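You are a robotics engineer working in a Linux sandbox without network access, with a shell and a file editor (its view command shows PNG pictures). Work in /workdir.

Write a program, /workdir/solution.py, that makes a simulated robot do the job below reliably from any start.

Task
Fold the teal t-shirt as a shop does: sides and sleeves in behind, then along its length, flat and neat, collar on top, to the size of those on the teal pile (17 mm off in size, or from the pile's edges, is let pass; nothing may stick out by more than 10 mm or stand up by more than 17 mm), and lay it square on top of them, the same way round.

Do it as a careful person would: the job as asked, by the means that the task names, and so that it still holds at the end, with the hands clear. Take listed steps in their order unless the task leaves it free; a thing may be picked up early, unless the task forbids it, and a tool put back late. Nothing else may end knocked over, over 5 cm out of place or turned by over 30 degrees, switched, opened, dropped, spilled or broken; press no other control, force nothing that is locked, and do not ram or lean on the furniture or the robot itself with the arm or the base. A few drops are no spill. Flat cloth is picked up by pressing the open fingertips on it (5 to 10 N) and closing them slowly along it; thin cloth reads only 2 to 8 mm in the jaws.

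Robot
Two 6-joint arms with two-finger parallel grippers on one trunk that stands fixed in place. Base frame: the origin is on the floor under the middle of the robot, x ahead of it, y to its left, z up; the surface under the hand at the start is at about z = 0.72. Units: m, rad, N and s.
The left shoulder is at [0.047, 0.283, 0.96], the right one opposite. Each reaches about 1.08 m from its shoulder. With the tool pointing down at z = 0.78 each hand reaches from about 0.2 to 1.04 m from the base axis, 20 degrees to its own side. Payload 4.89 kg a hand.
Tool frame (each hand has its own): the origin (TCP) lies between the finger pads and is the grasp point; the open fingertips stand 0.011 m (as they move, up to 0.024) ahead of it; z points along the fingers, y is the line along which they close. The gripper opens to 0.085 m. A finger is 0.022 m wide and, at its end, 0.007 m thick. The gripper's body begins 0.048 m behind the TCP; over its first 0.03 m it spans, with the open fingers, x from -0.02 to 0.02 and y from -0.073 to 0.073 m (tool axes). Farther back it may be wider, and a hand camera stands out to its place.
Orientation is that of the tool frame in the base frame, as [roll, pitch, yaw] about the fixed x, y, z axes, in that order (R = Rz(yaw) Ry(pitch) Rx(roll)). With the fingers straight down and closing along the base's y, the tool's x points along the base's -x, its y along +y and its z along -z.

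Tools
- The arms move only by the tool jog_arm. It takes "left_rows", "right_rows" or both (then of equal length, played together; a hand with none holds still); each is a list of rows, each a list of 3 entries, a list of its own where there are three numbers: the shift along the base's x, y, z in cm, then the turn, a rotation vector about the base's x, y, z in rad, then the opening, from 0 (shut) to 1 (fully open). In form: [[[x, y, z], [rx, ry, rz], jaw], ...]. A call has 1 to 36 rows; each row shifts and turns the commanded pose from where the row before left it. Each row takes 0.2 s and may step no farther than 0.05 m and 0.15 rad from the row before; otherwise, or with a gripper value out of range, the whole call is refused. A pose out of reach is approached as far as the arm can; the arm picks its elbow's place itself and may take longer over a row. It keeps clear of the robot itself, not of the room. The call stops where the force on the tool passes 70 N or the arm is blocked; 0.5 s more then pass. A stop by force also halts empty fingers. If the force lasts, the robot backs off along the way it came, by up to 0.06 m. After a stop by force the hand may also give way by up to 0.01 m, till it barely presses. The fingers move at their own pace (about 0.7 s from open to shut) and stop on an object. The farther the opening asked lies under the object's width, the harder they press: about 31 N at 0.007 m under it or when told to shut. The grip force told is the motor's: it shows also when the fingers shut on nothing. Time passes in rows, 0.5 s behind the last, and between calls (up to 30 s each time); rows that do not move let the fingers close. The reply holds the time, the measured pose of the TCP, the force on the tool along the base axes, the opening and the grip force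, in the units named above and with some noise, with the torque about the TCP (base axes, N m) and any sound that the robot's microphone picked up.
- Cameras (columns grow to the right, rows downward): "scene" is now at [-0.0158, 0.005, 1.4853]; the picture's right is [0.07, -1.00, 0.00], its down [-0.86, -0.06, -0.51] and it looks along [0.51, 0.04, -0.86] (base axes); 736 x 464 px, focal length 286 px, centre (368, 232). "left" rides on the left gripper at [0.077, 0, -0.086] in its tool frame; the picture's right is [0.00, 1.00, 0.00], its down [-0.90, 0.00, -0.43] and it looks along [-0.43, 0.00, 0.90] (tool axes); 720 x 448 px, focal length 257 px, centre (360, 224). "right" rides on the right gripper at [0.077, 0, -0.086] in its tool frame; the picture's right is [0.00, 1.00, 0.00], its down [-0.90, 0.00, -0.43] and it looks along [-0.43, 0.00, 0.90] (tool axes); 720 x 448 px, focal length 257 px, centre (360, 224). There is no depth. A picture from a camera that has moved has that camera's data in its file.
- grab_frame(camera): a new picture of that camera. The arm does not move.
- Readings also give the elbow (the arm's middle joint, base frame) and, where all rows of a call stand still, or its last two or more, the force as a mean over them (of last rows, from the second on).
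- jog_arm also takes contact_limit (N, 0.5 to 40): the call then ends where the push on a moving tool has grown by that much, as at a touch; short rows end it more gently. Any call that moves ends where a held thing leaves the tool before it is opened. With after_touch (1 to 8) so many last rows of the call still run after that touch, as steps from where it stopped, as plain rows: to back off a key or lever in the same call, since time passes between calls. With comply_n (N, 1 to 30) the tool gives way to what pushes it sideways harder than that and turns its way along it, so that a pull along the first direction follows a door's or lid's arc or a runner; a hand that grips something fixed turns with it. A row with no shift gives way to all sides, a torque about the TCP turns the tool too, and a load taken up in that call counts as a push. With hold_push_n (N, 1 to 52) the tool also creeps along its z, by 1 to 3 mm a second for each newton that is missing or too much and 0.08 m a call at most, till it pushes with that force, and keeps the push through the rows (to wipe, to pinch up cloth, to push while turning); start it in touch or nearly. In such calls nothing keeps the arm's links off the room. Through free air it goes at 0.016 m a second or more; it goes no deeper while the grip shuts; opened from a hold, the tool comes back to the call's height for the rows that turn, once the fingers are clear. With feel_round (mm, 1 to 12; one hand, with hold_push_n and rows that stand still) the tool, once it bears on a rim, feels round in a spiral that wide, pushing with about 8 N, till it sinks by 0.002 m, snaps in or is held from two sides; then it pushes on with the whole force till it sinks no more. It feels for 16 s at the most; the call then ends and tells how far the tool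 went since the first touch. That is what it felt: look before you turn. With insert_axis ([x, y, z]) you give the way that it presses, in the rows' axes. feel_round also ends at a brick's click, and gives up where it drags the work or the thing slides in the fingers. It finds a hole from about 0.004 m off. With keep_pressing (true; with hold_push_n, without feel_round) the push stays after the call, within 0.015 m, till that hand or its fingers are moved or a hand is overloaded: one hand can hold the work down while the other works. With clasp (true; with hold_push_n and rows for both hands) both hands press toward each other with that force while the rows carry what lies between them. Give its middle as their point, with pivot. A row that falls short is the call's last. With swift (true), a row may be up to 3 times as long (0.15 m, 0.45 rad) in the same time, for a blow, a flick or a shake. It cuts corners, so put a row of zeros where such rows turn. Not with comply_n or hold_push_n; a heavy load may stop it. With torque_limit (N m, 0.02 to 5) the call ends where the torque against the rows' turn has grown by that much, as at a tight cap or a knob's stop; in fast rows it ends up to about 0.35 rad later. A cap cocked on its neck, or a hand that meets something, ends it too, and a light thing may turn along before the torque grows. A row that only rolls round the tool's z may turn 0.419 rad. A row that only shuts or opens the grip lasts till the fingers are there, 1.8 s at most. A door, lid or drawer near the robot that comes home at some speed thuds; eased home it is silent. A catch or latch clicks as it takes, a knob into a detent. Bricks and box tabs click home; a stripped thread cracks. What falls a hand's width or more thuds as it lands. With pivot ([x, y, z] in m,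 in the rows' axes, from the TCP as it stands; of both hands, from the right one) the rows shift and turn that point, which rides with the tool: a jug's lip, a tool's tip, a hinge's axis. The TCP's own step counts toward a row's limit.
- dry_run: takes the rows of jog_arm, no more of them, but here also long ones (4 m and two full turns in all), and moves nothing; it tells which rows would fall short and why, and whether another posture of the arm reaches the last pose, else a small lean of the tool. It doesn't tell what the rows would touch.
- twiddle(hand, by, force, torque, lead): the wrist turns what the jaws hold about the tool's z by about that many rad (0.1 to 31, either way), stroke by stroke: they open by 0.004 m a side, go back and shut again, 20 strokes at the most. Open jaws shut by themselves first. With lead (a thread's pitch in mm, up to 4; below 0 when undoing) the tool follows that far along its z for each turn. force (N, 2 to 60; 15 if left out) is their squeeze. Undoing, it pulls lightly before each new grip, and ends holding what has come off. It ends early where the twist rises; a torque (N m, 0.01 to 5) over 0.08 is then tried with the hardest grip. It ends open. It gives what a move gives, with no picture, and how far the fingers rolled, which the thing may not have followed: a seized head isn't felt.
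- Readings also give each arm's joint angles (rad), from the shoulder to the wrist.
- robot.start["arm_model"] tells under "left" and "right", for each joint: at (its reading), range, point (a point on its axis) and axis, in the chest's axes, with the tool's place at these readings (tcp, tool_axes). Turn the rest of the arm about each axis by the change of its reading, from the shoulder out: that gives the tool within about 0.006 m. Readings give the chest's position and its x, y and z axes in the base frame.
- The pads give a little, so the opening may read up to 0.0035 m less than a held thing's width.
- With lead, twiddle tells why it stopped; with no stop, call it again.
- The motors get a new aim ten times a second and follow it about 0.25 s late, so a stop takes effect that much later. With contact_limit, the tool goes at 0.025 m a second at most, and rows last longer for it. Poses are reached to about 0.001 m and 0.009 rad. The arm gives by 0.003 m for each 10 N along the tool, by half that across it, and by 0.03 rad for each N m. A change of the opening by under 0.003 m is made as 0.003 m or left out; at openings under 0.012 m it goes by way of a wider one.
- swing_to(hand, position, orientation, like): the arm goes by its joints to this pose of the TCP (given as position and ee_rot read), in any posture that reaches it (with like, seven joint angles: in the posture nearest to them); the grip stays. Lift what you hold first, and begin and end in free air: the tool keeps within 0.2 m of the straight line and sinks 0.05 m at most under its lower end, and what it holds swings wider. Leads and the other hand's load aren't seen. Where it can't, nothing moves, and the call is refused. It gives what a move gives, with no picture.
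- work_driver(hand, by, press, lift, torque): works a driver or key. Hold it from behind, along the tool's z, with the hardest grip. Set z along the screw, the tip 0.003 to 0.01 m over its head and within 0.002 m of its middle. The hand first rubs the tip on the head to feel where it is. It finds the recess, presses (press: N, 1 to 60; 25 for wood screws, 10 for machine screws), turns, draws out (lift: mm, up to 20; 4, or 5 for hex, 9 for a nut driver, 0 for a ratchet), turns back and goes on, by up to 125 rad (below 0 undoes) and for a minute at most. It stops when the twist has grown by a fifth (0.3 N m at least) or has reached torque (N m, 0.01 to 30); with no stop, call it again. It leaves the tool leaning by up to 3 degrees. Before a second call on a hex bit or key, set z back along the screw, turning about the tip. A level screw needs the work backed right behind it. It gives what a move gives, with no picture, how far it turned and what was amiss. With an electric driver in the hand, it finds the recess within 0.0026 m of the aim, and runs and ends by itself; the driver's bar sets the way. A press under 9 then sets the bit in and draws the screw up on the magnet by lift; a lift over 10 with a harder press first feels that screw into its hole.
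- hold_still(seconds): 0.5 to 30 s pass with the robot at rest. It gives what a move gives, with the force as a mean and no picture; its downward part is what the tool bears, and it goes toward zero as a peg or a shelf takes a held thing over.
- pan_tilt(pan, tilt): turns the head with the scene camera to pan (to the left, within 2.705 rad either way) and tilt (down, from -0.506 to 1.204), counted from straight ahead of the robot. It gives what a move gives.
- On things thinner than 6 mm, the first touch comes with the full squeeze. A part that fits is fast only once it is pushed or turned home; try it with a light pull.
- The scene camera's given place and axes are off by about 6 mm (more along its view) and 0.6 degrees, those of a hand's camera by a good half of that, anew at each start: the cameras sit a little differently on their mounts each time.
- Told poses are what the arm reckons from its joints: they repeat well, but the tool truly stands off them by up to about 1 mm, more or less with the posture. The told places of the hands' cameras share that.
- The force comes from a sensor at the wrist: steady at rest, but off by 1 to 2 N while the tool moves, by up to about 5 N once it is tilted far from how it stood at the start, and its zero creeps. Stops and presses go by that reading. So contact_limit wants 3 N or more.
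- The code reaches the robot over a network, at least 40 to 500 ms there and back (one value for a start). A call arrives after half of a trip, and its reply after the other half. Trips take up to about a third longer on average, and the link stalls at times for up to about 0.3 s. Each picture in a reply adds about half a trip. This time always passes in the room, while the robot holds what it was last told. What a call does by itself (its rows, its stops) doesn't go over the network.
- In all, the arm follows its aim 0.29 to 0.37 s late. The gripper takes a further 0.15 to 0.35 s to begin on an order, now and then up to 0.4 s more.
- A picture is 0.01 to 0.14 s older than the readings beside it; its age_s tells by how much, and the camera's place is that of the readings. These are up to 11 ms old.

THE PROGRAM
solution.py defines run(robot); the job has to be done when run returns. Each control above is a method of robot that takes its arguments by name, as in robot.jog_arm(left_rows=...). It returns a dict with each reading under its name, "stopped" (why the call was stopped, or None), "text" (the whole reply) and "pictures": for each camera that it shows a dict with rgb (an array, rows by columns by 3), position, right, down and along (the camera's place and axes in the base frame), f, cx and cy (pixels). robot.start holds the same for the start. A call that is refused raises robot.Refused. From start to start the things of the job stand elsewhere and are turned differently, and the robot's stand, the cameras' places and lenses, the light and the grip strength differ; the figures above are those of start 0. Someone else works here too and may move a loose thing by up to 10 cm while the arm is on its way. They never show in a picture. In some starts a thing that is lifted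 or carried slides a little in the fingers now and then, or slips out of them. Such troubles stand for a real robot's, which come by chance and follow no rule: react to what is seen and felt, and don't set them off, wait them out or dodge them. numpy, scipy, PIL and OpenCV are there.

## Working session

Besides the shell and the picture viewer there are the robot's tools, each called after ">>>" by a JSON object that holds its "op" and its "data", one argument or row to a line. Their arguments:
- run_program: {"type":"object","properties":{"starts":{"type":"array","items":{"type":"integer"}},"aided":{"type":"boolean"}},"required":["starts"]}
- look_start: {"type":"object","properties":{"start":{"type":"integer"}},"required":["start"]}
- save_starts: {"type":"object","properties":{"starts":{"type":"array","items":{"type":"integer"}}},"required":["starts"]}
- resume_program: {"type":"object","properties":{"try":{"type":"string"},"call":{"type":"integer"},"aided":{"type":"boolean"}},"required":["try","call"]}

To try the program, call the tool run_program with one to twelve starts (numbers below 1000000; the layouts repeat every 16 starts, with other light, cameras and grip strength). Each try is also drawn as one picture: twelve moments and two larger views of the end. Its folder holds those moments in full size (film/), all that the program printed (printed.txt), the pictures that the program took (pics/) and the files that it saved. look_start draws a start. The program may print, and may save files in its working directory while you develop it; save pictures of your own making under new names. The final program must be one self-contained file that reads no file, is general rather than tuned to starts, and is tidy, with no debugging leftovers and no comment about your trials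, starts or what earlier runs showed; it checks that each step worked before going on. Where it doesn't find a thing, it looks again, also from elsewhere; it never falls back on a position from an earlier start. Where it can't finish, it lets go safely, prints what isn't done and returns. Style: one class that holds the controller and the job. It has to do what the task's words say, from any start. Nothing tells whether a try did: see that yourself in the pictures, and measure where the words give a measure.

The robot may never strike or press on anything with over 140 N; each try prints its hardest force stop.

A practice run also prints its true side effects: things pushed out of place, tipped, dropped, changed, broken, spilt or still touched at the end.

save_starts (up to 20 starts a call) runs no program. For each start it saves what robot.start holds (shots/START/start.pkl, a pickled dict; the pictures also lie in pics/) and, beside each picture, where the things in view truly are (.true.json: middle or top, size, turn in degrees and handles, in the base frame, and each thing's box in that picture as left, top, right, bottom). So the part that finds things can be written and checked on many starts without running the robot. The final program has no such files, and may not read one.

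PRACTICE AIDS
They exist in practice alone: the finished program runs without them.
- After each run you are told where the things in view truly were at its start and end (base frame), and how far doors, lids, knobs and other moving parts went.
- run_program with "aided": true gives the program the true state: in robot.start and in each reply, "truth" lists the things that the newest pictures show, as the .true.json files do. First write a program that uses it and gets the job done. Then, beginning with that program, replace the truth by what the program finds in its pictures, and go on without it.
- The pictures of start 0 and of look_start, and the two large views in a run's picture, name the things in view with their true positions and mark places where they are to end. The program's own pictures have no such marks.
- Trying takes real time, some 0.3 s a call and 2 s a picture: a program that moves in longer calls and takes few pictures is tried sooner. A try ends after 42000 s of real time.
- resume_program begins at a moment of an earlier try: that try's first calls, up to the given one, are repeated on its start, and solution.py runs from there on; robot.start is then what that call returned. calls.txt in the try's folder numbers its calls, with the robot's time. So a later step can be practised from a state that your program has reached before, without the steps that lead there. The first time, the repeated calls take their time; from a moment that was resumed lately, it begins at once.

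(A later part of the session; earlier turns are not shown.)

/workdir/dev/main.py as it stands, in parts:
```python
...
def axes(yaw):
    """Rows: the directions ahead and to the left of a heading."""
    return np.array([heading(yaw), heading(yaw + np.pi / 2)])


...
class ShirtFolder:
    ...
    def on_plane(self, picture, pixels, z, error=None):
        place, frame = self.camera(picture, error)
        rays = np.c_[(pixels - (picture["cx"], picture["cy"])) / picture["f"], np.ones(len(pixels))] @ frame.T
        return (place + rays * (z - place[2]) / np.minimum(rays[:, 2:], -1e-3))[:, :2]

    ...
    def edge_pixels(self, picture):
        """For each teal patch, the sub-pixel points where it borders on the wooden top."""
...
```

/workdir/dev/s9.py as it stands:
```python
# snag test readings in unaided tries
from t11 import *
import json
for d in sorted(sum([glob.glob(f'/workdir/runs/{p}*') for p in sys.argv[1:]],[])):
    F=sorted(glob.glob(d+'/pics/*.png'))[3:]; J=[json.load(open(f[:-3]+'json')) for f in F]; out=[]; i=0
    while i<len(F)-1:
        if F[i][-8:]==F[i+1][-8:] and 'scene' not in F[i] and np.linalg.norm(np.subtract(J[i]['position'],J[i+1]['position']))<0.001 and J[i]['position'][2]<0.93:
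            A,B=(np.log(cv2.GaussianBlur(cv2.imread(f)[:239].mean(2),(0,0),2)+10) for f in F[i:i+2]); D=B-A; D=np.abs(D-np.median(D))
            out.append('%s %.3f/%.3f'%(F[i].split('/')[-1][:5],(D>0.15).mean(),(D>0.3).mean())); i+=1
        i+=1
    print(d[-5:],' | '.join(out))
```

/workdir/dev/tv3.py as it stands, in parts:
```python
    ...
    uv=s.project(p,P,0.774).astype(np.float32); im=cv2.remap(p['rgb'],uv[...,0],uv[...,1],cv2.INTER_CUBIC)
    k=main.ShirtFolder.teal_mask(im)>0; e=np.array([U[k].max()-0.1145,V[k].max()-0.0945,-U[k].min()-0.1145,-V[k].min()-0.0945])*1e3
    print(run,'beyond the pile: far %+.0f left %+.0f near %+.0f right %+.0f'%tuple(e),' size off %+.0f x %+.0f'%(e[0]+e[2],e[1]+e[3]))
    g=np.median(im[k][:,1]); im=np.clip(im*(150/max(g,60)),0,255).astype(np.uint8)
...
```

View /workdir/pics/t.png

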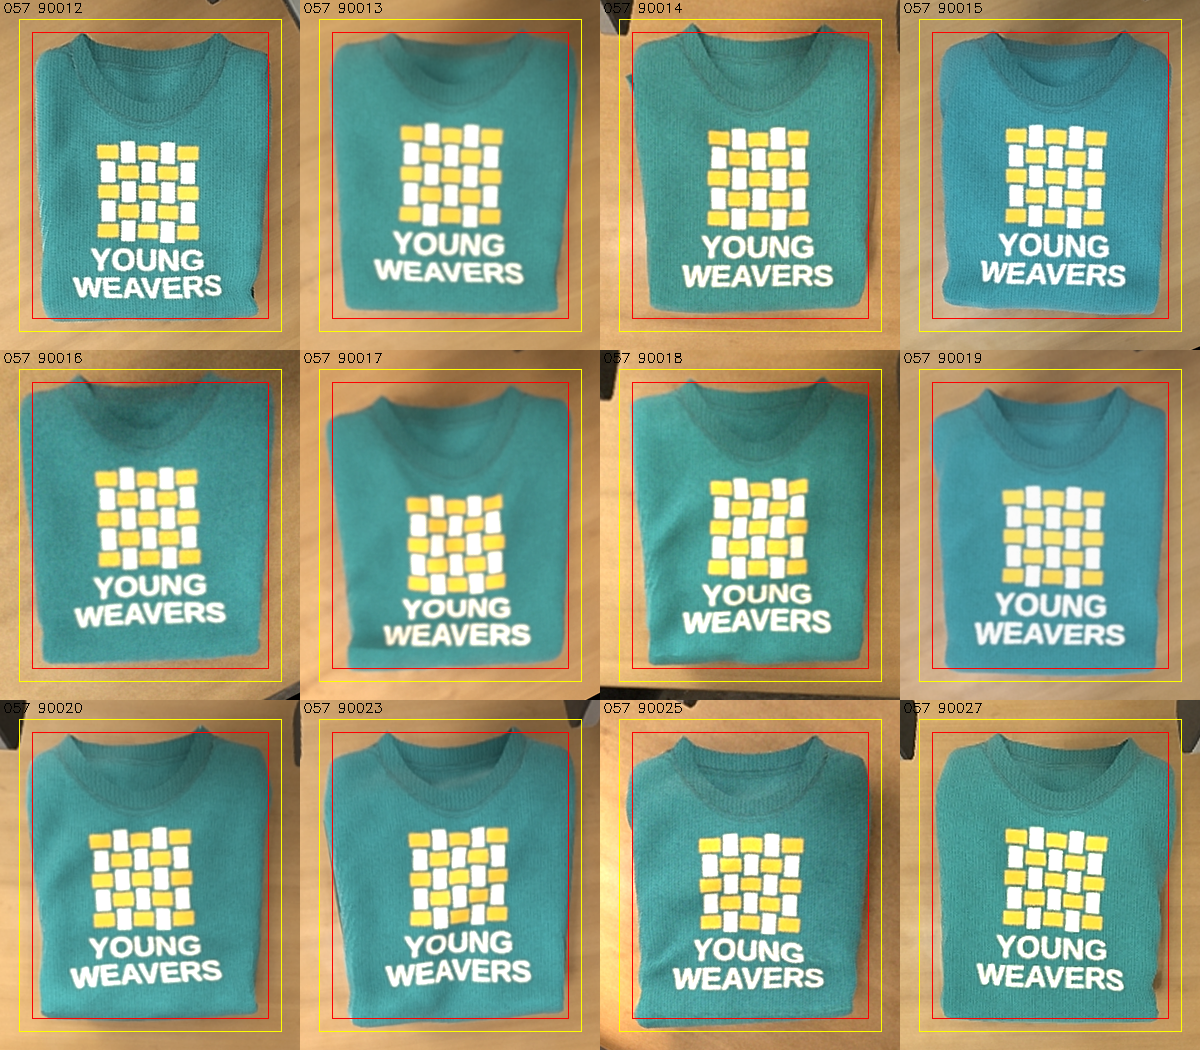

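>>> {"op": "run_program", "data": {
  "starts": [95008,95010,95011,95012,95013,95014,95015,95016,95017,95018,95019,95023],
  "aided": false
}}

```text
start 95008: the program ran to its end; ended at 210 s after 101 calls; force stops 0; side effects: none; picture: runs/058_start95008/film.png
truly, at the start (base frame, m): teal t-shirt middle [0.498, -0.064, 0.722], its own corners (two of the hem, then the upper outer ends) [[0.261, -0.223, 0.722], [0.273, 0.11, 0.722], [0.622, 0.184, 0.723], [0.604, -0.321, 0.723]], the middle of its top edge [0.701, -0.071, 0.722], 100% lying open; folded teal t-shirt middle [0.375, -0.444, 0.751], turned -118.0 degrees; folded teal t-shirt middle [0.368, -0.446, 0.73], turned -121.0 degrees
truly, at the end (base frame, m): teal t-shirt middle [0.369, -0.439, 0.774], its own corners (two of the hem, then the upper outer ends) [[0.463, -0.472, 0.779], [0.44, -0.511, 0.779], [0.421, -0.398, 0.779], [0.368, -0.508, 0.776]], the middle of its top edge [0.472, -0.489, 0.768], 26% lying open; folded teal t-shirt middle [0.375, -0.444, 0.751], turned -118.0 degrees; folded teal t-shirt middle [0.368, -0.446, 0.73], turned -121.0 degrees
The shirt lies folded on the pile.

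start 95010: the program ran to its end; ended at 254 s after 121 calls; force stops 0; side effects: none; picture: runs/058_start95010/film.png
truly, at the start (base frame, m): teal t-shirt middle [0.482, 0.011, 0.722], its own corners (two of the hem, then the upper outer ends) [[0.275, -0.186, 0.722], [0.23, 0.144, 0.722], [0.562, 0.276, 0.723], [0.63, -0.224, 0.723]], the middle of its top edge [0.683, 0.038, 0.722], 100% lying open; folded teal t-shirt middle [0.337, -0.272, 0.751], turned -88.0 degrees; folded teal t-shirt middle [0.336, -0.28, 0.73], turned -91.0 degrees
truly, at the end (base frame, m): teal t-shirt middle [0.332, -0.271, 0.774], its own corners (two of the hem, then the upper outer ends) [[0.431, -0.242, 0.774], [0.433, -0.301, 0.769], [0.374, -0.221, 0.78], [0.366, -0.326, 0.776]], the middle of its top edge [0.45, -0.274, 0.762], 27% lying open; folded teal t-shirt middle [0.337, -0.272, 0.751], turned -88.0 degrees; folded teal t-shirt middle [0.336, -0.28, 0.73], turned -91.0 degrees
The shirt lies folded on the pile.

start 95011: the program ran to its end; ended at 240 s after 101 calls; force stops 0; side effects: none; picture: runs/058_start95011/film.png
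truly, at the start (base frame, m): teal t-shirt middle [0.504, 0.003, 0.722], its own corners (two of the hem, then the upper outer ends) [[0.255, -0.136, 0.722], [0.293, 0.195, 0.722], [0.647, 0.241, 0.723], [0.589, -0.261, 0.723]], the middle of its top edge [0.706, -0.02, 0.722], 100% lying open; folded teal t-shirt middle [0.527, -0.438, 0.751], turned -114.0 degrees; folded teal t-shirt middle [0.521, -0.44, 0.73], turned -117.0 degrees
truly, at the end (base frame, m): teal t-shirt middle [0.512, -0.43, 0.774], its own corners (two of the hem, then the upper outer ends) [[0.612, -0.45, 0.772], [0.586, -0.492, 0.779], [0.565, -0.404, 0.775], [0.534, -0.497, 0.775]], the middle of its top edge [0.611, -0.478, 0.766], 27% lying open; folded teal t-shirt middle [0.527, -0.438, 0.751], turned -114.0 degrees; folded teal t-shirt middle [0.521, -0.44, 0.73], turned -117.0 degrees
The shirt lies folded on the pile.

start 95012: the program ran to its end; ended at 279 s after 128 calls; force stops 0; side effects: none; picture: runs/058_start95012/film.png
truly, at the start (base frame, m): teal t-shirt middle [0.452, 0.02, 0.722], its own corners (two of the hem, then the upper outer ends) [[0.241, -0.173, 0.722], [0.203, 0.158, 0.722], [0.537, 0.284, 0.723], [0.596, -0.218, 0.723]], the middle of its top edge [0.653, 0.043, 0.722], 100% lying open; folded teal t-shirt middle [0.375, -0.397, 0.751], turned -87.0 degrees; folded teal t-shirt middle [0.375, -0.404, 0.73], turned -90.0 degrees
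truly, at the end (base frame, m): teal t-shirt middle [0.365, -0.398, 0.773], its own corners (two of the hem, then the upper outer ends) [[0.465, -0.373, 0.772], [0.464, -0.411, 0.771], [0.393, -0.34, 0.778], [0.406, -0.457, 0.773]], the middle of its top edge [0.478, -0.383, 0.766], 26% lying open; folded teal t-shirt middle [0.375, -0.397, 0.751], turned -87.0 degrees; folded teal t-shirt middle [0.375, -0.404, 0.73], turned -90.0 degrees
The shirt lies folded on the pile.

start 95013: the program ran to its end; ended at 249 s after 126 calls; force stops 0; side effects: none; picture: runs/058_start95013/film.png
truly, at the start (base frame, m): teal t-shirt middle [0.422, 0.018, 0.722], its own corners (two of the hem, then the upper outer ends) [[0.193, -0.151, 0.722], [0.189, 0.182, 0.722], [0.534, 0.272, 0.723], [0.54, -0.233, 0.723]], the middle of its top edge [0.625, 0.02, 0.722], 100% lying open; folded teal t-shirt middle [0.5, -0.449, 0.751], turned -85.0 degrees; folded teal t-shirt middle [0.502, -0.455, 0.73], turned -88.0 degrees
truly, at the end (base frame, m): teal t-shirt middle [0.492, -0.45, 0.773], its own corners (two of the hem, then the upper outer ends) [[0.586, -0.417, 0.778], [0.587, -0.461, 0.776], [0.539, -0.397, 0.78], [0.536, -0.505, 0.771]], the middle of its top edge [0.604, -0.446, 0.763], 27% lying open; folded teal t-shirt middle [0.5, -0.449, 0.751], turned -85.0 degrees; folded teal t-shirt middle [0.502, -0.455, 0.73], turned -88.0 degrees
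The shirt lies folded on the pile.

start 95014: the program ran to its end; ended at 243 s after 124 calls; force stops 0; side effects: none; picture: runs/058_start95014/film.png
truly, at the start (base frame, m): teal t-shirt middle [0.472, 0.02, 0.722], its own corners (two of the hem, then the upper outer ends) [[0.217, -0.107, 0.722], [0.27, 0.222, 0.722], [0.626, 0.25, 0.723], [0.545, -0.248, 0.723]], the middle of its top edge [0.672, -0.013, 0.722], 100% lying open; folded teal t-shirt middle [0.394, -0.455, 0.751], turned -86.0 degrees; folded teal t-shirt middle [0.396, -0.461, 0.73], turned -88.0 degrees
truly, at the end (base frame, m): teal t-shirt middle [0.393, -0.453, 0.774], its own corners (two of the hem, then the upper outer ends) [[0.489, -0.423, 0.773], [0.488, -0.468, 0.778], [0.414, -0.407, 0.785], [0.445, -0.502, 0.775]], the middle of its top edge [0.505, -0.45, 0.762], 27% lying open; folded teal t-shirt middle [0.394, -0.455, 0.751], turned -86.0 degrees; folded teal t-shirt middle [0.396, -0.461, 0.73], turned -88.0 degrees
The shirt lies folded on the pile.

start 95015: the program ran to its end; ended at 223 s after 106 calls; force stops 0; side effects: none; picture: runs/058_start95015/film.png
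truly, at the start (base frame, m): teal t-shirt middle [0.477, 0.01, 0.722], its own corners (two of the hem, then the upper outer ends) [[0.238, -0.146, 0.722], [0.254, 0.187, 0.722], [0.604, 0.256, 0.723], [0.58, -0.248, 0.723]], the middle of its top edge [0.68, 0.0, 0.722], 100% lying open; folded teal t-shirt middle [0.462, -0.446, 0.751], turned -97.0 degrees; folded teal t-shirt middle [0.46, -0.46, 0.73], turned -99.0 degrees
truly, at the end (base frame, m): teal t-shirt middle [0.449, -0.442, 0.774], its own corners (two of the hem, then the upper outer ends) [[0.547, -0.428, 0.766], [0.544, -0.473, 0.766], [0.501, -0.397, 0.785], [0.481, -0.506, 0.774]], the middle of its top edge [0.563, -0.448, 0.763], 27% lying open; folded teal t-shirt middle [0.462, -0.446, 0.751], turned -97.0 degrees; folded teal t-shirt middle [0.46, -0.46, 0.73], turned -99.0 degrees
The shirt lies folded on the pile.

start 95016: the program ran to its end; ended at 34 s after 16 calls; force stops 0; side effects: none; picture: runs/058_start95016/film.png
truly, at the start (base frame, m): teal t-shirt middle [0.483, 0.018, 0.722], its own corners (two of the hem, then the upper outer ends) [[0.225, -0.104, 0.722], [0.286, 0.224, 0.722], [0.642, 0.245, 0.723], [0.55, -0.251, 0.723]], the middle of its top edge [0.682, -0.019, 0.722], 100% lying open; folded teal t-shirt middle [0.419, -0.368, 0.751], turned -95.0 degrees; folded teal t-shirt middle [0.417, -0.381, 0.73], turned -98.0 degrees
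truly, at the end (base frame, m): teal t-shirt middle [0.483, 0.018, 0.722], its own corners (two of the hem, then the upper outer ends) [[0.225, -0.104, 0.722], [0.286, 0.224, 0.722], [0.642, 0.245, 0.723], [0.55, -0.251, 0.723]], the middle of its top edge [0.682, -0.019, 0.722], 100% lying open
The hands could not be taken clear: a move ended early: out of reach
Not done: folding the left side in, folding the right side in, folding the shirt along its length, turning it round, laying it on the pile, setting it square with the pile's edges. Reason: a move ended early: stopped in row 19 (right hand): the arm was blocked; the commanded pose is now the measured one.

start 95017: the program ran to its end; ended at 279 s after 149 calls; force stops 0; side effects: none; picture: runs/058_start95017/film.png
truly, at the start (base frame, m): teal t-shirt middle [0.434, -0.13, 0.722], its own corners (two of the hem, then the upper outer ends) [[0.24, -0.339, 0.722], [0.174, -0.012, 0.722], [0.497, 0.14, 0.723], [0.596, -0.354, 0.723]], the middle of its top edge [0.633, -0.09, 0.722], 100% lying open; folded teal t-shirt middle [0.36, -0.528, 0.751], turned -62.0 degrees; folded teal t-shirt middle [0.363, -0.539, 0.73], turned -65.0 degrees
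truly, at the end (base frame, m): teal t-shirt middle [0.354, -0.533, 0.773], its own corners (two of the hem, then the upper outer ends) [[0.428, -0.462, 0.766], [0.449, -0.516, 0.772], [0.366, -0.464, 0.776], [0.425, -0.554, 0.776]], the middle of its top edge [0.449, -0.476, 0.763], 27% lying open; folded teal t-shirt middle [0.36, -0.528, 0.751], turned -62.0 degrees; folded teal t-shirt middle [0.363, -0.539, 0.73], turned -65.0 degrees
The shirt lies folded on the pile.

start 95018: the program ran to its end; ended at 280 s after 129 calls; force stops 0; side effects: none; picture: runs/058_start95018/film.png
truly, at the start (base frame, m): teal t-shirt middle [0.502, -0.118, 0.722], its own corners (two of the hem, then the upper outer ends) [[0.235, -0.218, 0.722], [0.322, 0.104, 0.722], [0.679, 0.096, 0.723], [0.547, -0.391, 0.723]], the middle of its top edge [0.698, -0.171, 0.722], 100% lying open; folded teal t-shirt middle [0.427, -0.501, 0.751], turned -97.0 degrees; folded teal t-shirt middle [0.425, -0.516, 0.73], turned -100.0 degrees
truly, at the end (base frame, m): teal t-shirt middle [0.418, -0.502, 0.773], its own corners (two of the hem, then the upper outer ends) [[0.527, -0.478, 0.766], [0.508, -0.535, 0.776], [0.46, -0.458, 0.775], [0.451, -0.565, 0.771]], the middle of its top edge [0.529, -0.511, 0.763], 26% lying open; folded teal t-shirt middle [0.427, -0.501, 0.751], turned -97.0 degrees; folded teal t-shirt middle [0.425, -0.516, 0.73], turned -100.0 degrees
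The shirt lies folded on the pile.

start 95019: the program ran to its end; ended at 232 s after 99 calls; force stops 0; side effects: none; picture: runs/058_start95019/film.png
truly, at the start (base frame, m): teal t-shirt middle [0.514, 0.096, 0.722], its own corners (two of the hem, then the upper outer ends) [[0.287, -0.077, 0.722], [0.278, 0.256, 0.722], [0.622, 0.351, 0.723], [0.636, -0.153, 0.723]], the middle of its top edge [0.717, 0.102, 0.722], 100% lying open; folded teal t-shirt middle [0.469, -0.328, 0.751], turned -92.0 degrees; folded teal t-shirt middle [0.467, -0.338, 0.73], turned -94.0 degrees
truly, at the end (base frame, m): teal t-shirt middle [0.461, -0.328, 0.773], its own corners (two of the hem, then the upper outer ends) [[0.565, -0.311, 0.774], [0.563, -0.355, 0.774], [0.492, -0.268, 0.784], [0.493, -0.393, 0.773]], the middle of its top edge [0.574, -0.324, 0.773], 26% lying open; folded teal t-shirt middle [0.469, -0.328, 0.751], turned -92.0 degrees; folded teal t-shirt middle [0.467, -0.338, 0.73], turned -94.0 degrees
The shirt lies folded on the pile.

start 95023: the program ran to its end; ended at 260 s after 129 calls; force stops 0; side effects: none; picture: runs/058_start95023/film.png
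truly, at the start (base frame, m): teal t-shirt middle [0.446, -0.1, 0.722], its own corners (two of the hem, then the upper outer ends) [[0.171, -0.177, 0.722], [0.286, 0.136, 0.722], [0.64, 0.097, 0.723], [0.467, -0.376, 0.723]], the middle of its top edge [0.636, -0.17, 0.722], 100% lying open; folded teal t-shirt middle [0.466, -0.547, 0.751], turned -113.0 degrees; folded teal t-shirt middle [0.46, -0.549, 0.73], turned -116.0 degrees
truly, at the end (base frame, m): teal t-shirt middle [0.454, -0.543, 0.774], its own corners (two of the hem, then the upper outer ends) [[0.543, -0.559, 0.771], [0.535, -0.61, 0.766], [0.508, -0.511, 0.779], [0.472, -0.608, 0.773]], the middle of its top edge [0.562, -0.587, 0.763], 27% lying open; folded teal t-shirt middle [0.466, -0.547, 0.751], turned -113.0 degrees; folded teal t-shirt middle [0.46, -0.549, 0.73], turned -116.0 degrees
The shirt lies folded on the pile.
```

```bash
cd /workdir/dev; python3 - <<'E'
s=open('tv3.py').read()
s=s.replace("e=np.array([U[k].max()-0.1145,V[k].max()-0.0945,-U[k].min()-0.1145,-V[k].min()-0.0945])*1e3","u,v=main.axes(yaw)@(max([s.on_plane(p,px,0.774) for px in s.edge_pixels(p)],key=len)-t['centre'][:2]).T; e=np.array([u.max()-0.1145,v.max()-0.0945,-u.min()-0.1145,-v.min()-0.0945])*1e3")
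open('tv4.py','w').write(s)
E
python3 tv4.py 057 4 0.0008 | sed 's/beyond the pile://'; python3 tv4.py 058 4 0.0008 | sed 's/beyond the pile://'; python3 s9.py 058 | awk -F'|' 'NF!=2'
```

```text
057_start90012  far +0 left -2 near +3 right +2  size off +3 x +0
057_start90013  far -0 left +2 near -4 right +7  size off -4 x +9
057_start90014  far +6 left +4 near -4 right +6  size off +2 x +9
057_start90015  far +1 left -5 near -3 right +3  size off -2 x -2
057_start90016  far +7 left +11 near -4 right +5  size off +3 x +16
057_start90017  far -4 left +5 near +2 right +2  size off -2 x +7
057_start90018  far +3 left +1 near -3 right +6  size off -0 x +7
057_start90019  far -4 left +1 near +6 right -2  size off +2 x -1
057_start90020  far +5 left +5 near +2 right +3  size off +7 x +8
057_start90023  far +2 left +7 near +7 right +6  size off +9 x +13
057_start90025  far -3 left +5 near +7 right +2  size off +4 x +7
057_start90027  far -1 left -2 near +4 right +6  size off +3 x +4
058_start95008  far +1 left +0 near -2 right -6  size off -1 x -6
058_start95010  far +1 left -3 near -4 right +4  size off -3 x +1
058_start95011  far -14 left +5 near +9 right +2  size off -5 x +7
058_start95012  far +0 left +4 near -1 right -6  size off -1 x -2
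058_start95013  far +1 left -2 near -1 right +7  size off -1 x +4
058_start95014  far +6 left +3 near -5 right -1  size off +1 x +2
058_start95015  far -4 left +6 near +6 right -3  size off +3 x +2
058_start95016  far +103 left +462 near +55 right -225  size off +158 x +236
058_start95017  far -1 left +6 near -4 right +1  size off -5 x +7
058_start95018  far -1 left -1 near -1 right -2  size off -2 x -3
058_start95019  far +7 left +3 near -3 right -5  size off +3 x -2
058_start95023  far +0 left +0 near +6 right +2  size off +7 x +2
95016 
numpy/_core/fromnumeric.py:3860: RuntimeWarning: Mean of empty slice.
  return _methods._mean(a, axis=axis, dtype=dtype,
numpy/_core/_methods.py:144: RuntimeWarning: invalid value encountered in scalar divide
  ret = ret.dtype.type(ret / rcount)
/workdir/dev/tv4.py:15: RuntimeWarning: invalid value encountered in cast
  g=np.median(im[k][:,1]); im=np.clip(im*(150/max(g,60)),0,255).astype(np.uint8)
```

View /workdir/pics/t.png

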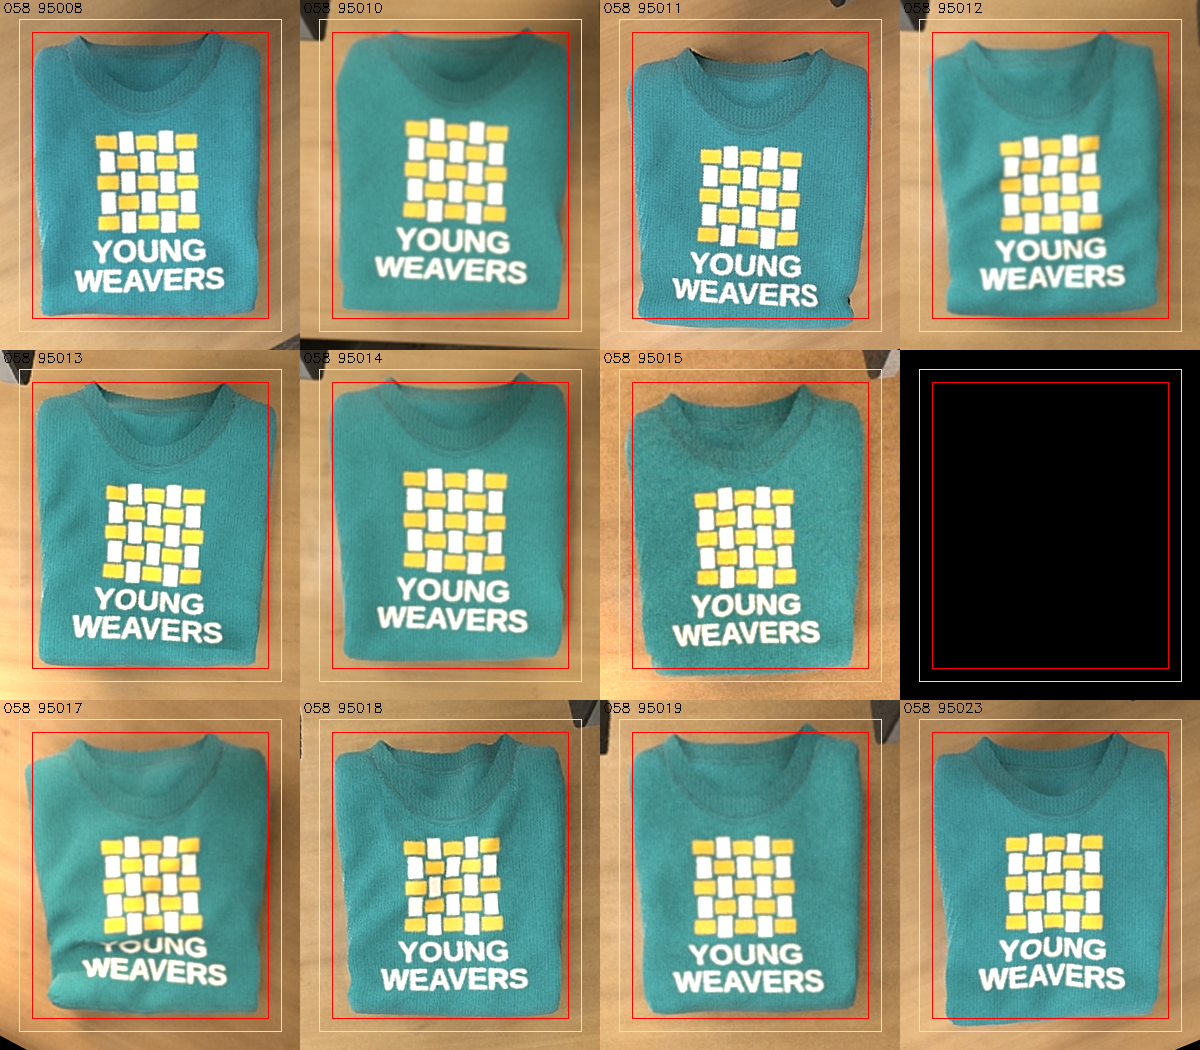

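```bash
cd /workdir; ls runs | tail -15; ls runs/058_start95016 runs/058_start95016/pics; cat runs/058_start95016/printed.txt; cut -c1-400 runs/058_start95016/calls.txt
```

```text
057_start90023
057_start90025
057_start90027
058_start95008
058_start95010
058_start95011
058_start95012
058_start95013
058_start95014
058_start95015
058_start95016
058_start95017
058_start95018
058_start95019
058_start95023
runs/058_start95016:
calls.txt
film
film.png
pics
printed.txt
solution.py

runs/058_start95016/pics:
000_left.json
000_left.png
000_right.json
000_right.png
000_scene.json
000_scene.png
002_scene.json
002_scene.png
008_left.json
008_left.png
009_right.json
009_right.png
012_left.json
012_left.png
013_right.json
013_right.png
015_left.json
015_left.png
016_right.json
016_right.png
The hands could not be taken clear: a move ended early: out of reach
Not done: folding the left side in, folding the right side in, folding the shirt along its length, turning it round, laying it on the pile, setting it square with the pile's edges. Reason: a move ended early: stopped in row 19 (right hand): the arm was blocked; the commanded pose is now the measured one.
1 2.5 s jog_arm
2 2.6 s grab_frame
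3 5.5 s jog_arm
4 8.6 s jog_arm
5 9.9 s jog_arm
6 12.6 s jog_arm
7 12.7 s grab_frame
8 12.8 s grab_frame
9 18.1 s jog_arm
10 18.1 s grab_frame
11 18.3 s grab_frame
12 21.6 s jog_arm
13 21.6 s grab_frame
14 21.8 s grab_frame
15 30.1 s jog_arm
16 33.5 s jog_arm
```

```bash
cd /workdir; wc -l solution.py; sed -n 1,420p solution.py
```

```text
936 solution.py
"""Folds a t-shirt that lies back up, as a shop does, and lays it collar up on the pile beside it.

Both hands fold each side in, and then the hem up to the collar. The packet, still face down, is spun half round on the
table, lifted by its fold and laid over onto the pile, where it is nudged square if it needs that.
Lengths are in metres and angles in radians; places are in the base frame unless the shirt's own axes are named.
"""
from collections import namedtuple
from itertools import chain, product

import cv2
import numpy as np
from scipy import ndimage
from scipy.optimize import least_squares
from scipy.spatial import cKDTree
from scipy.spatial.distance import cdist
from scipy.spatial.transform import Rotation

HANDS = ("left", "right")
SIDE = {"left": 1, "right": -1}
UP = np.array([0.0, 0.0, 1.0])
FINGERS_DOWN = np.diag([-1.0, 1.0, -1.0])
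OPEN = 0.085

# Where the inner finger stands, the way from it to the cloth's edge, and the hand's yaw.
Grip = namedtuple("Grip", "point out yaw")
# Folded cloth seen from above: its rectangle, whose yaw points to the collar, and the points seen along its edge.
Box = namedtuple("Box", "centre yaw length width edge")


def heading(yaw):
    return np.array([np.cos(yaw), np.sin(yaw)])


def axes(yaw):
    """Rows: the directions ahead and to the left of a heading."""
    return np.array([heading(yaw), heading(yaw + np.pi / 2)])


def wrap(angle):
    return (angle + np.pi) % (2 * np.pi) - np.pi


def pose(point, z, yaw, gap, lean=(0.0, 0.0)):
    """A hand's pose: place of the fingertips, yaw, opening, and the angles by which the wrist leans along x and y."""
    return np.r_[point, z, yaw, gap, lean]


def shifted(poses, shift=(0.0, 0.0), rise=0.0, gap=None, rows=1):
    """The leg that ends at these poses, shifted (for each hand its own way, if given by hand), raised or opened."""
    shifts = shift if isinstance(shift, dict) else dict.fromkeys(HANDS, shift)
    leg = {hand: pose(p[:2] + shifts[hand], p[2] + rise, p[3], p[4] if gap is None else gap, p[5:])
           for hand, p in poses.items() if hand in HANDS}
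    return dict(leg, rows=rows)


def outline_distance(points, corners):
    """Distance of each point from a clockwise polygon, negative inside it."""
    sides = np.roll(corners, -1, 0) - corners
    offset = points[:, None] - corners
    along = np.clip((offset * sides).sum(2) / (sides * sides).sum(1), 0, 1)
    distance = np.linalg.norm(offset - along[..., None] * sides, axis=2)
    i, k = np.arange(len(points)), distance.argmin(1)
    return distance[i, k] * np.sign(offset[i, k, 1] * sides[k, 0] - offset[i, k, 0] * sides[k, 1])


class ShirtFolder:
    # Rough cut of half a t-shirt (along it from the hem, across from its middle); it is fitted to the pictures.
    CUT = np.array([[0.0, 0.165], [0.265, 0.165], [0.25, 0.205], [0.34, 0.26],
                    [0.40, 0.16], [0.438, 0.067], [0.45, 0.054], [0.435, 0.023]])
    HEM, ARMPIT, CUFF_LOW, CUFF_HIGH, SHOULDER, NECK_SIDE, NECK_POINT, NAPE = range(8)

    # The robot
    MOUNT_EDGE = 0.17                  # its mounting plate reaches this far ahead
    UPPER_ARM, FOREARM = 0.425, 0.392
    ARM_OFFSET = 0.134                 # of the wrist, sideways from the shoulder's upright axis
    HAND = 0.266                       # from the wrist to the fingertips
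    NEAREST, FARTHEST = 0.28, 0.808    # of the wrist from the shoulder
    WRIST_TURN = 2.97                  # the last joint turns no farther than this
    APART = 0.02                       # room kept between the arms

    # The cloth
    CLOTH = 0.003                      # thickness of the open shirt
    BITE = 0.032                       # how far inside an edge the inner finger stands
    DRAWN = 0.005                      # how far a pinch draws the open shirt toward the hands
    TUCK = np.array([0.013, 0.004])    # side folds lie this far inside the pile's width, at the hem and at the sleeve
    BULGE = np.array([0.001, -0.004])  # and this far outside the line over which the hands carry them
    HEM_SPAN, FOLD_SPAN = 0.065, 0.06  # of each hand from the shirt's middle line, on the hem and on the fold
    FOLD_BITE = 0.04                   # how far inside the fold the inner finger stands
    FOLD_TILT = 0.6                    # the wrists lean this far over the fold before the fingers shut on it
    SKEW = 0.02                        # the hands end this much turned, as the laid shirt lags behind them
    SLACK = 0.004                      # how far its top layer follows a nudge before the others do
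    COLLAR_POINTS = 0.0035             # those of the pile reach this much farther than is seen from above

    GRID = 0.004                       # cell of the top view
    TRIES = 6                          # for each step of the job
    LET_PASS, STICK_OUT = 0.017, 0.010

    def __init__(self, robot):
        self.robot = robot
        self.reply = robot.start
        chest, chest_axes = np.array(self.reply["chest position"]), np.array(self.reply["chest axes"])
        self.shoulder = {hand: chest + self.reply["arm_model"][hand]["point"][0] @ chest_axes for hand in HANDS}
        self.mount_error = {camera: np.zeros(6) for camera in ("scene",) + HANDS}
        self.table = 0.72
        self.far_limit = None                                     # the table is known to be free this far ahead
        self.origin, self.yaw, self.cut = None, None, self.CUT    # middle of the hem, way to the collar, shape
        self.packet = None
        self.pile, self.pile_top = None, None
        self.poses = {}
        for hand in HANDS:
            self.adopt_reading(hand, OPEN)

    # ---- moving ----

    @staticmethod
    def finger_length(gap):
        """How far the fingertips stand ahead of the TCP; they swing on a parallelogram."""
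        return 0.024 - 0.057 + np.sqrt(0.057 ** 2 - (gap / 2 - 0.006) ** 2)

    def tcp(self, p):
        turn = Rotation.from_rotvec([-p[6], p[5], 0]) * Rotation.from_rotvec(p[3] * UP)
        frame = turn.as_matrix() @ FINGERS_DOWN
        return p[:3] - frame[:, 2] * self.finger_length(p[4]), frame

    def adopt_reading(self, hand, gap, pressed=False):
        """Takes the measured pose for the commanded one; a pressing arm has given way a little."""
        position = np.array(self.reply[hand + "_position"])
        frame = Rotation.from_euler("xyz", self.reply[hand + "_ee_rot"]).as_matrix()
        if pressed:
            position[2] -= 0.00035 * max(self.reply[hand + "_contact_force"][2], 0)
        lean = -frame[:2, 2]
        lean = lean * np.arccos(np.clip(-frame[2, 2], -1, 1)) / max(np.linalg.norm(lean), 1e-9)
        upright = Rotation.from_rotvec([lean[1], -lean[0], 0]).as_matrix() @ frame
        joints = self.reply[hand + "_joint angles"]
        wound = SIDE[hand] * (joints[6] - joints[0])
        yaw = wound + wrap(np.arctan2(-upright[1, 0], -upright[0, 0]) - wound)
        tip = position + frame[:, 2] * self.finger_length(gap)
        self.poses[hand] = pose(tip[:2], tip[2], yaw, gap, lean)

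    def path(self, legs):
        """Cuts legs into steps of one row each. A leg gives poses by hand and may give its least number of "rows"."""
        hands = [hand for hand in HANDS if any(hand in leg for leg in legs)]
        steps = [{hand: self.poses[hand] for hand in hands}]
        for leg in legs:
            start = steps[-1]
            change = {hand: leg.get(hand, start[hand]) - start[hand] for hand in hands}
            count = leg.get("rows", 1)
            for c in change.values():
                turn = np.hypot(c[3], np.linalg.norm(c[5:]))
                count = max(count, (np.linalg.norm(c[:3]) + 0.024 * turn + 0.3 * abs(c[4])) / 0.044, turn / 0.125)
            for share in np.linspace(0, 1, int(np.ceil(count)) + 1)[1:]:
                steps.append({hand: start[hand] + share * change[hand] for hand in hands})
        return steps

    def rows(self, steps):
        rows = {}
        for hand in steps[0]:
            places = [self.tcp(step[hand]) for step in steps]
            rows[hand + "_rows"] = [
                [(100 * (new[0] - old[0])).tolist(), Rotation.from_matrix(new[1] @ old[1].T).as_rotvec().tolist(),
                 float(np.clip(step[hand][4] / OPEN, 0, 1))] for old, new, step in zip(places, places[1:], steps[1:])]
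        return rows

    def move(self, *legs, until_lost=False, **options):
        """Plays the legs; tells whether they ended early at a touch, or at a loss of the cloth, as was asked for."""
        steps = self.path(legs)
        while len(steps) > 1:
            part = steps[:37]
            self.reply = self.robot.jog_arm(**self.rows(part), **options)
            stopped = self.reply["stopped"] or ("out of reach" if "out of reach" in self.reply["text"] else "")
            reached = len(part) - 1
            if stopped:
                reached = min(range(1, len(part)), key=lambda i: sum(
                    np.linalg.norm(self.tcp(p)[0] - self.reply[hand + "_position"]) for hand, p in part[i].items()))
            self.poses.update(part[reached])
            if stopped or options:
                for hand, p in part[reached].items():
                    self.adopt_reading(hand, p[4], pressed=bool(options))
            lost = "left the tool" in stopped
            if (stopped and "contact_limit" in options) or (lost and until_lost):
                return True
            if stopped and not lost:
                raise RuntimeError("a move ended early: " + stopped)
            steps = self.path(steps[reached:]) if lost else steps[reached:]
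        return False

    def rest_poses(self):
        return {hand: pose((0.48, 0.36 * side), self.table + 0.28, -side * np.pi / 4, OPEN)
                for hand, side in SIDE.items()}

    def rest(self):
        """Takes the hands out of the way, each to its own side first, so that the arms don't meet."""
        goal = self.rest_poses()
        self.move({hand: np.r_[p[0], (p[1:] + goal[hand][1:]) / 2] for hand, p in self.poses.items()}, goal)

    def feel_height(self, hand, point, highest, lowest):
        over = {hand: pose(point, highest, self.poses[hand][3], 0.03)}
        self.move(shifted(over, rise=0.1), over, {"rows": 2})
        touched = self.move(shifted(over, rise=lowest - highest, rows=(highest - lowest) / 0.0025), contact_limit=4)
        height = self.reply[hand + "_position"][2] - self.finger_length(0.03)
        self.move(shifted(over, rise=0.1))
        if not touched:
            raise RuntimeError("no surface was felt where one was seen")
        return height

    # ---- what the arms can reach ----

    def falling_short(self, legs):
        """The hands that would not get through these legs, each of which is tried as one long row."""
        halfway = {hand: (self.poses[hand] + legs[0][hand]) / 2 for hand in HANDS}
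        text = self.robot.dry_run(**self.rows([self.poses, halfway] + legs))["text"]
        return [hand for hand in HANDS if hand + " hand would fall short" in text or "other arm" in text]

    def lean_limit(self, hand, point, way):
        """How far the wrist may lean along a way before it comes too near its shoulder; below 0 it has to lean back."""
        leans = np.arange(-0.6, 1.0, 0.01)
        wrists = point + self.HAND * np.sin(leans)[:, None] * way
        near = np.linalg.norm(wrists - self.shoulder[hand][:2], axis=1) < self.NEAREST + 0.025 * np.maximum(leans, 0)
        entering = near[1:] & ~near[:-1]
        return leans[entering.argmax()] if entering.any() else leans[-1]

    def free_lean(self, points):
        """How far hands at these points may lean away from the robot and still be over the free part of the table."""
        return np.arctan((self.far_limit - 0.04 - max(point[0] for point in points)) / 0.18)

    def upright(self, hand, point, z, yaw, gap):
        """The pose at a point whose wrist leans ahead no more than the shoulder asks for."""
        lean = 0.05 - self.lean_limit(hand, point, heading(np.pi))
        return {hand: pose(point, z, yaw, gap, (max(lean, 0), 0))}

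    def arm_shape(self, hand, p):
        """Spheres (middles, radii) round an arm's shoulder, wrist and hand, and how far inside its reach it is."""
        tool_x, tool_y, down = self.tcp(p)[1].T
        shoulder, wrist = self.shoulder[hand], p[:3] - self.HAND * down
        x, y, _ = wrist - shoulder
        turn = np.arctan2(y, x) + SIDE[hand] * np.arcsin(min(self.ARM_OFFSET / np.hypot(x, y), 1))
        inward = np.r_[heading(turn - SIDE[hand] * np.pi / 2), 0]
        link = SIDE[hand] * np.cross(inward, down)
        link /= np.linalg.norm(link)
        joint = wrist - 0.1 * link
        span = np.linalg.norm(joint - shoulder - self.ARM_OFFSET * inward)
        bend = (span ** 2 + self.UPPER_ARM ** 2 - self.FOREARM ** 2) / (2 * self.UPPER_ARM * span)
        slope = np.arcsin((joint[2] - shoulder[2]) / span) + np.arccos(min(bend, 1))
        housing = shoulder + 0.038 * np.r_[np.cos(slope) * heading(turn), np.sin(slope)]
        knuckles, camera = wrist + 0.162 * down + 0.01 * tool_x, wrist + 0.144 * down + 0.079 * tool_x
        starts, ends, radii = zip((housing + 0.05 * inward, housing + 0.127 * inward, 0.09),
                                  (joint - 0.12 * inward, joint - 0.026 * inward, 0.064),
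                                  (joint - 0.042 * link, joint + 0.06 * link, 0.034),
                                  (wrist - 0.03 * down, wrist + 0.145 * down, 0.033),
                                  (knuckles - 0.026 * tool_y, knuckles + 0.026 * tool_y, 0.058),
                                  (camera - 0.013 * tool_y, camera + 0.013 * tool_y, 0.042))
        inside = min(self.FARTHEST - span, np.hypot(x, y) - self.NEAREST, p[0] - p[4] / 2 - self.MOUNT_EDGE - 0.02)
        return np.linspace(starts, ends, 7).reshape(-1, 3), np.tile(radii, 7), inside

    def lack_of_room(self, legs):
        """By how much the arms overstep their reach, or come too near each other, at the worst of these legs."""
        lack = 0.0
        for leg in legs:
            middles, radii, inside = zip(*(self.arm_shape(hand, leg[hand]) for hand in HANDS))
            apart = (cdist(*middles) - np.add.outer(*radii)).min()
            lack = max(lack, -min(inside), self.APART - apart)
        return lack

    # ---- seeing ----

    def picture(self, camera):
        return dict(self.robot.grab_frame(camera=camera)["pictures"][camera], camera=camera)

    def look_down(self, point, yaw, height, hand="right"):
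        """A picture from straight above a point, the other hand out of the way."""
        above = pose(point + 0.045 * heading(yaw), self.table + height, yaw, OPEN, 0.25 * heading(yaw))
        self.move({**self.rest_poses(), hand: above}, {"rows": 2})
        for each in HANDS:
            self.adopt_reading(each, OPEN)
        return self.picture(hand)

    def looks_about(self):
        """Pictures of the table, taken as they are asked for: from the turning head, then from the hands."""
        self.rest()
        yield self.picture("scene")
        for pan in (0.5, -0.5, 0.0):
            self.robot.pan_tilt(pan=pan, tilt=1.0)
            yield self.picture("scene")
        for hand in HANDS:
            yield self.look_down(np.array([0.45, 0.2 * SIDE[hand]]), -SIDE[hand] * np.pi / 2, 0.42, hand)

    def camera(self, picture, error=None):
        """Place and axes of the camera that took a picture, corrected for how it sits on its mount."""
        error = self.mount_error[picture["camera"]] if error is None else error
        frame = np.array([picture["right"], picture["down"], picture["along"]]).T
        return picture["position"] + frame @ error[:3], frame @ Rotation.from_rotvec(error[3:]).as_matrix()

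    def on_plane(self, picture, pixels, z, error=None):
        place, frame = self.camera(picture, error)
        rays = np.c_[(pixels - (picture["cx"], picture["cy"])) / picture["f"], np.ones(len(pixels))] @ frame.T
        return (place + rays * (z - place[2]) / np.minimum(rays[:, 2:], -1e-3))[:, :2]

    def project(self, picture, points, z):
        place, frame = self.camera(picture)
        seen = (np.insert(points, 2, z, axis=-1) - place) @ frame
        return picture["f"] * seen[..., :2] / np.maximum(seen[..., 2:], 1e-3) + (picture["cx"], picture["cy"]) - 0.5

    @staticmethod
    def teal_mask(rgb):
        r, g, b = np.moveaxis(cv2.GaussianBlur(rgb.astype(np.float32), (0, 0), 0.8), 2, 0)
        mask = (g - r > 0.12 * (g + r) + 3) & (np.abs(b - g) < 0.6 * (g - r) + 2)
        mask = cv2.morphologyEx(mask.astype(np.uint8), cv2.MORPH_OPEN, np.ones((3, 3), np.uint8))
        return ndimage.binary_fill_holes(mask).astype(np.uint8)

    def top_view(self, picture):
        """A grid of places on the table, and which of them the picture shows teal."""
        cells = np.moveaxis(np.mgrid[-0.1:1.1:self.GRID, -0.9:0.9:self.GRID], 0, -1)
        pixels = self.project(picture, cells, self.table).astype(np.float32)
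        teal = cv2.remap(self.teal_mask(picture["rgb"]), pixels, None, cv2.INTER_NEAREST)
        return cells, teal * (cells[..., 0] > self.MOUNT_EDGE)

    def edge_pixels(self, picture):
        """For each teal patch, the sub-pixel points where it borders on the wooden top."""
        mask, image = self.teal_mask(picture["rgb"]), picture["rgb"].astype(np.float32)
        steps = np.linspace(-3, 3, 25)
        patches = []
        for contour in cv2.findContours(mask, cv2.RETR_EXTERNAL, cv2.CHAIN_APPROX_NONE)[0]:
            if len(contour) < 80:
                continue
            line = ndimage.gaussian_filter1d(contour[:, 0].astype(float), 1.5, axis=0, mode="wrap")
            tangent = np.roll(line, -2, 0) - np.roll(line, 2, 0)
            normal = np.c_[-tangent[:, 1], tangent[:, 0]] / (np.linalg.norm(tangent, axis=1)[:, None] + 1e-9)
            across = (line[:, None] + steps[None, :, None] * normal[:, None]).astype(np.float32)
            r, g, b = np.moveaxis(cv2.remap(image, across[..., 0], across[..., 1], cv2.INTER_LINEAR), 2, 0)
            teal = (g + b) / 2 - r
            inside = np.clip((teal - teal[:, -1:]) / np.maximum(teal[:, :1] - teal[:, -1:], 1), 0, 1).mean(1)
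            points = line + normal * (6.25 * (inside - 0.5) + 0.6)[:, None] + 0.5
            wood = r[:, -1] - b[:, -1] > 0.11 * (r[:, -1] + b[:, -1]) + 4
            framed = ((points > 5) & (points < np.array(mask.shape[::-1]) - 5)).all(1)
            if (wood & framed).sum() > 20:
                patches.append(points[wood & framed])
        return patches

    def edges(self, pictures, z):
        """All edges of cloth in these pictures, taken to lie at one height."""
        patches = [self.on_plane(picture, pixels, z) for picture in pictures for pixels in self.edge_pixels(picture)]
        return np.vstack(patches + [np.zeros((0, 2))])

    def has_moved(self, outline, z, cameras):
        """Whether the outline that a thing had fits the edges that are seen now clearly better if it is shifted."""
        seen = cKDTree(self.edges([self.picture(camera) for camera in cameras], z))
        lengths = np.r_[0, np.cumsum(np.linalg.norm(np.diff(outline, axis=0), axis=1))]
        points = np.column_stack([np.interp(np.linspace(0, lengths[-1], 100), lengths, values) for values in outline.T])
        shifts = np.mgrid[-0.108:0.11:0.006, -0.108:0.11:0.006].reshape(2, -1).T
        fits = np.exp(-(seen.query(points + shifts[:, None], distance_upper_bound=0.03)[0] / 0.01) ** 2).mean(1)
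        return fits.max() > fits[np.linalg.norm(shifts, axis=1) < 0.01].max() + 0.08

    @staticmethod
    def register(points, reference, shift):
        """The shift and the turn about the origin that take the reference outline to the points."""
        tree = cKDTree(reference)
        fit = least_squares(lambda x: tree.query((points - x[:2]) @ axes(x[2]).T)[0], np.r_[shift, 0],
                            loss="soft_l1", f_scale=0.002, x_scale=(1, 1, 5))
        return fit.x[:2], fit.x[2]

    # ---- measuring the open shirt ----

    def at(self, along, across):
        """Base frame place of a point given in the shirt's own axes."""
        return self.origin + np.array([along, across]) @ axes(self.yaw)

    def on_shirt(self, points):
        """Base frame points in the shirt's own axes."""
        return (points - self.origin) @ axes(self.yaw).T

    @staticmethod
    def outline(origin, yaw, cut, left_edge=np.inf):
        """The corners of a shirt; with left_edge, of one whose left side is folded in along that line."""
        return np.minimum(np.vstack([cut, cut[::-1] * (1, -1)]), (np.inf, left_edge)) @ axes(yaw) + origin

    def shirt_outline(self, left_edge=np.inf):
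        return self.outline(self.origin, self.yaw, self.cut, left_edge)

    def spot_shirt(self, cuts, left_edge=np.inf):
        """Finds the shirt roughly, as the cut, place and turn that best match a top view."""
        half = round(0.36 / self.GRID)
        for picture in self.looks_about():
            cells, teal = self.top_view(picture)
            matches = []
            for cut, yaw in product(cuts, np.radians(np.arange(-60, 61, 3))):
                hem = -cut[self.NECK_POINT, 0] / 2 * heading(yaw)
                corners = np.rint(self.outline(hem, yaw, cut, left_edge)[:, ::-1] / self.GRID + half).astype(np.int32)
                shape = cv2.fillPoly(np.zeros((2 * half + 1,) * 2, np.float32), [corners], 1)
                pattern = (2 * shape - cv2.dilate(shape, np.ones((13, 13), np.uint8))) / shape.sum()
                _, score, _, (j, i) = cv2.minMaxLoc(cv2.matchTemplate(teal.astype(np.float32), pattern, cv2.TM_CCORR))
                matches.append((score, cells[i + half, j + half] + hem, yaw, cut))
            score, *found = max(matches, key=lambda match: match[0])
            if score > 0.7:
                self.origin, self.yaw, self.cut = found
                return picture
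        raise RuntimeError("no teal shirt that lies flat is to be seen")

    def measure_shirt(self):
        """Fits the shirt's outline, and with it the mounting errors of the hands' cameras, to views from all round.
        Gives the views, or None if the outline doesn't fit them."""
        middle = self.at(self.cut[self.NECK_POINT, 0] / 2, 0)
        views = []
        for ahead, aside, height, yaw in ((-0.03, 0.16, 0.35, 0.3), (0.04, 0.15, 0.31, 2.7), (0.0, 0.14, 0.19, 1.57)):
            self.move({hand: pose(middle + (ahead, aside * side), self.table + height, -yaw * side, OPEN)
                       for hand, side in SIDE.items()}, {"rows": 3})
            views += [self.picture(hand) for hand in HANDS]
        z = self.table + self.CLOTH
        edges = [np.vstack(self.edge_pixels(view) + [np.zeros((0, 2))]) for view in views]
        edges = [edge[np.abs(outline_distance(self.on_plane(view, edge, z), self.shirt_outline())) < 0.04][::4]
                 for view, edge in zip(views, edges)]
        spreads = np.r_[np.full(15, 0.005), np.tile(np.repeat([0.003, 0.006], 3), 2)]

        def unpack(x):
            return x[:2], x[2], self.cut + np.r_[0, x[3:18]].reshape(-1, 2), dict(zip(HANDS, x[18:].reshape(2, 6)))

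        def misfit(x):
            origin, yaw, cut, errors = unpack(x)
            points = np.vstack([self.on_plane(view, edge, z, errors[view["camera"]])
                                for view, edge in zip(views, edges)])
            return np.r_[outline_distance(points, self.outline(origin, yaw, cut)) / 0.001, x[3:] / spreads]
```

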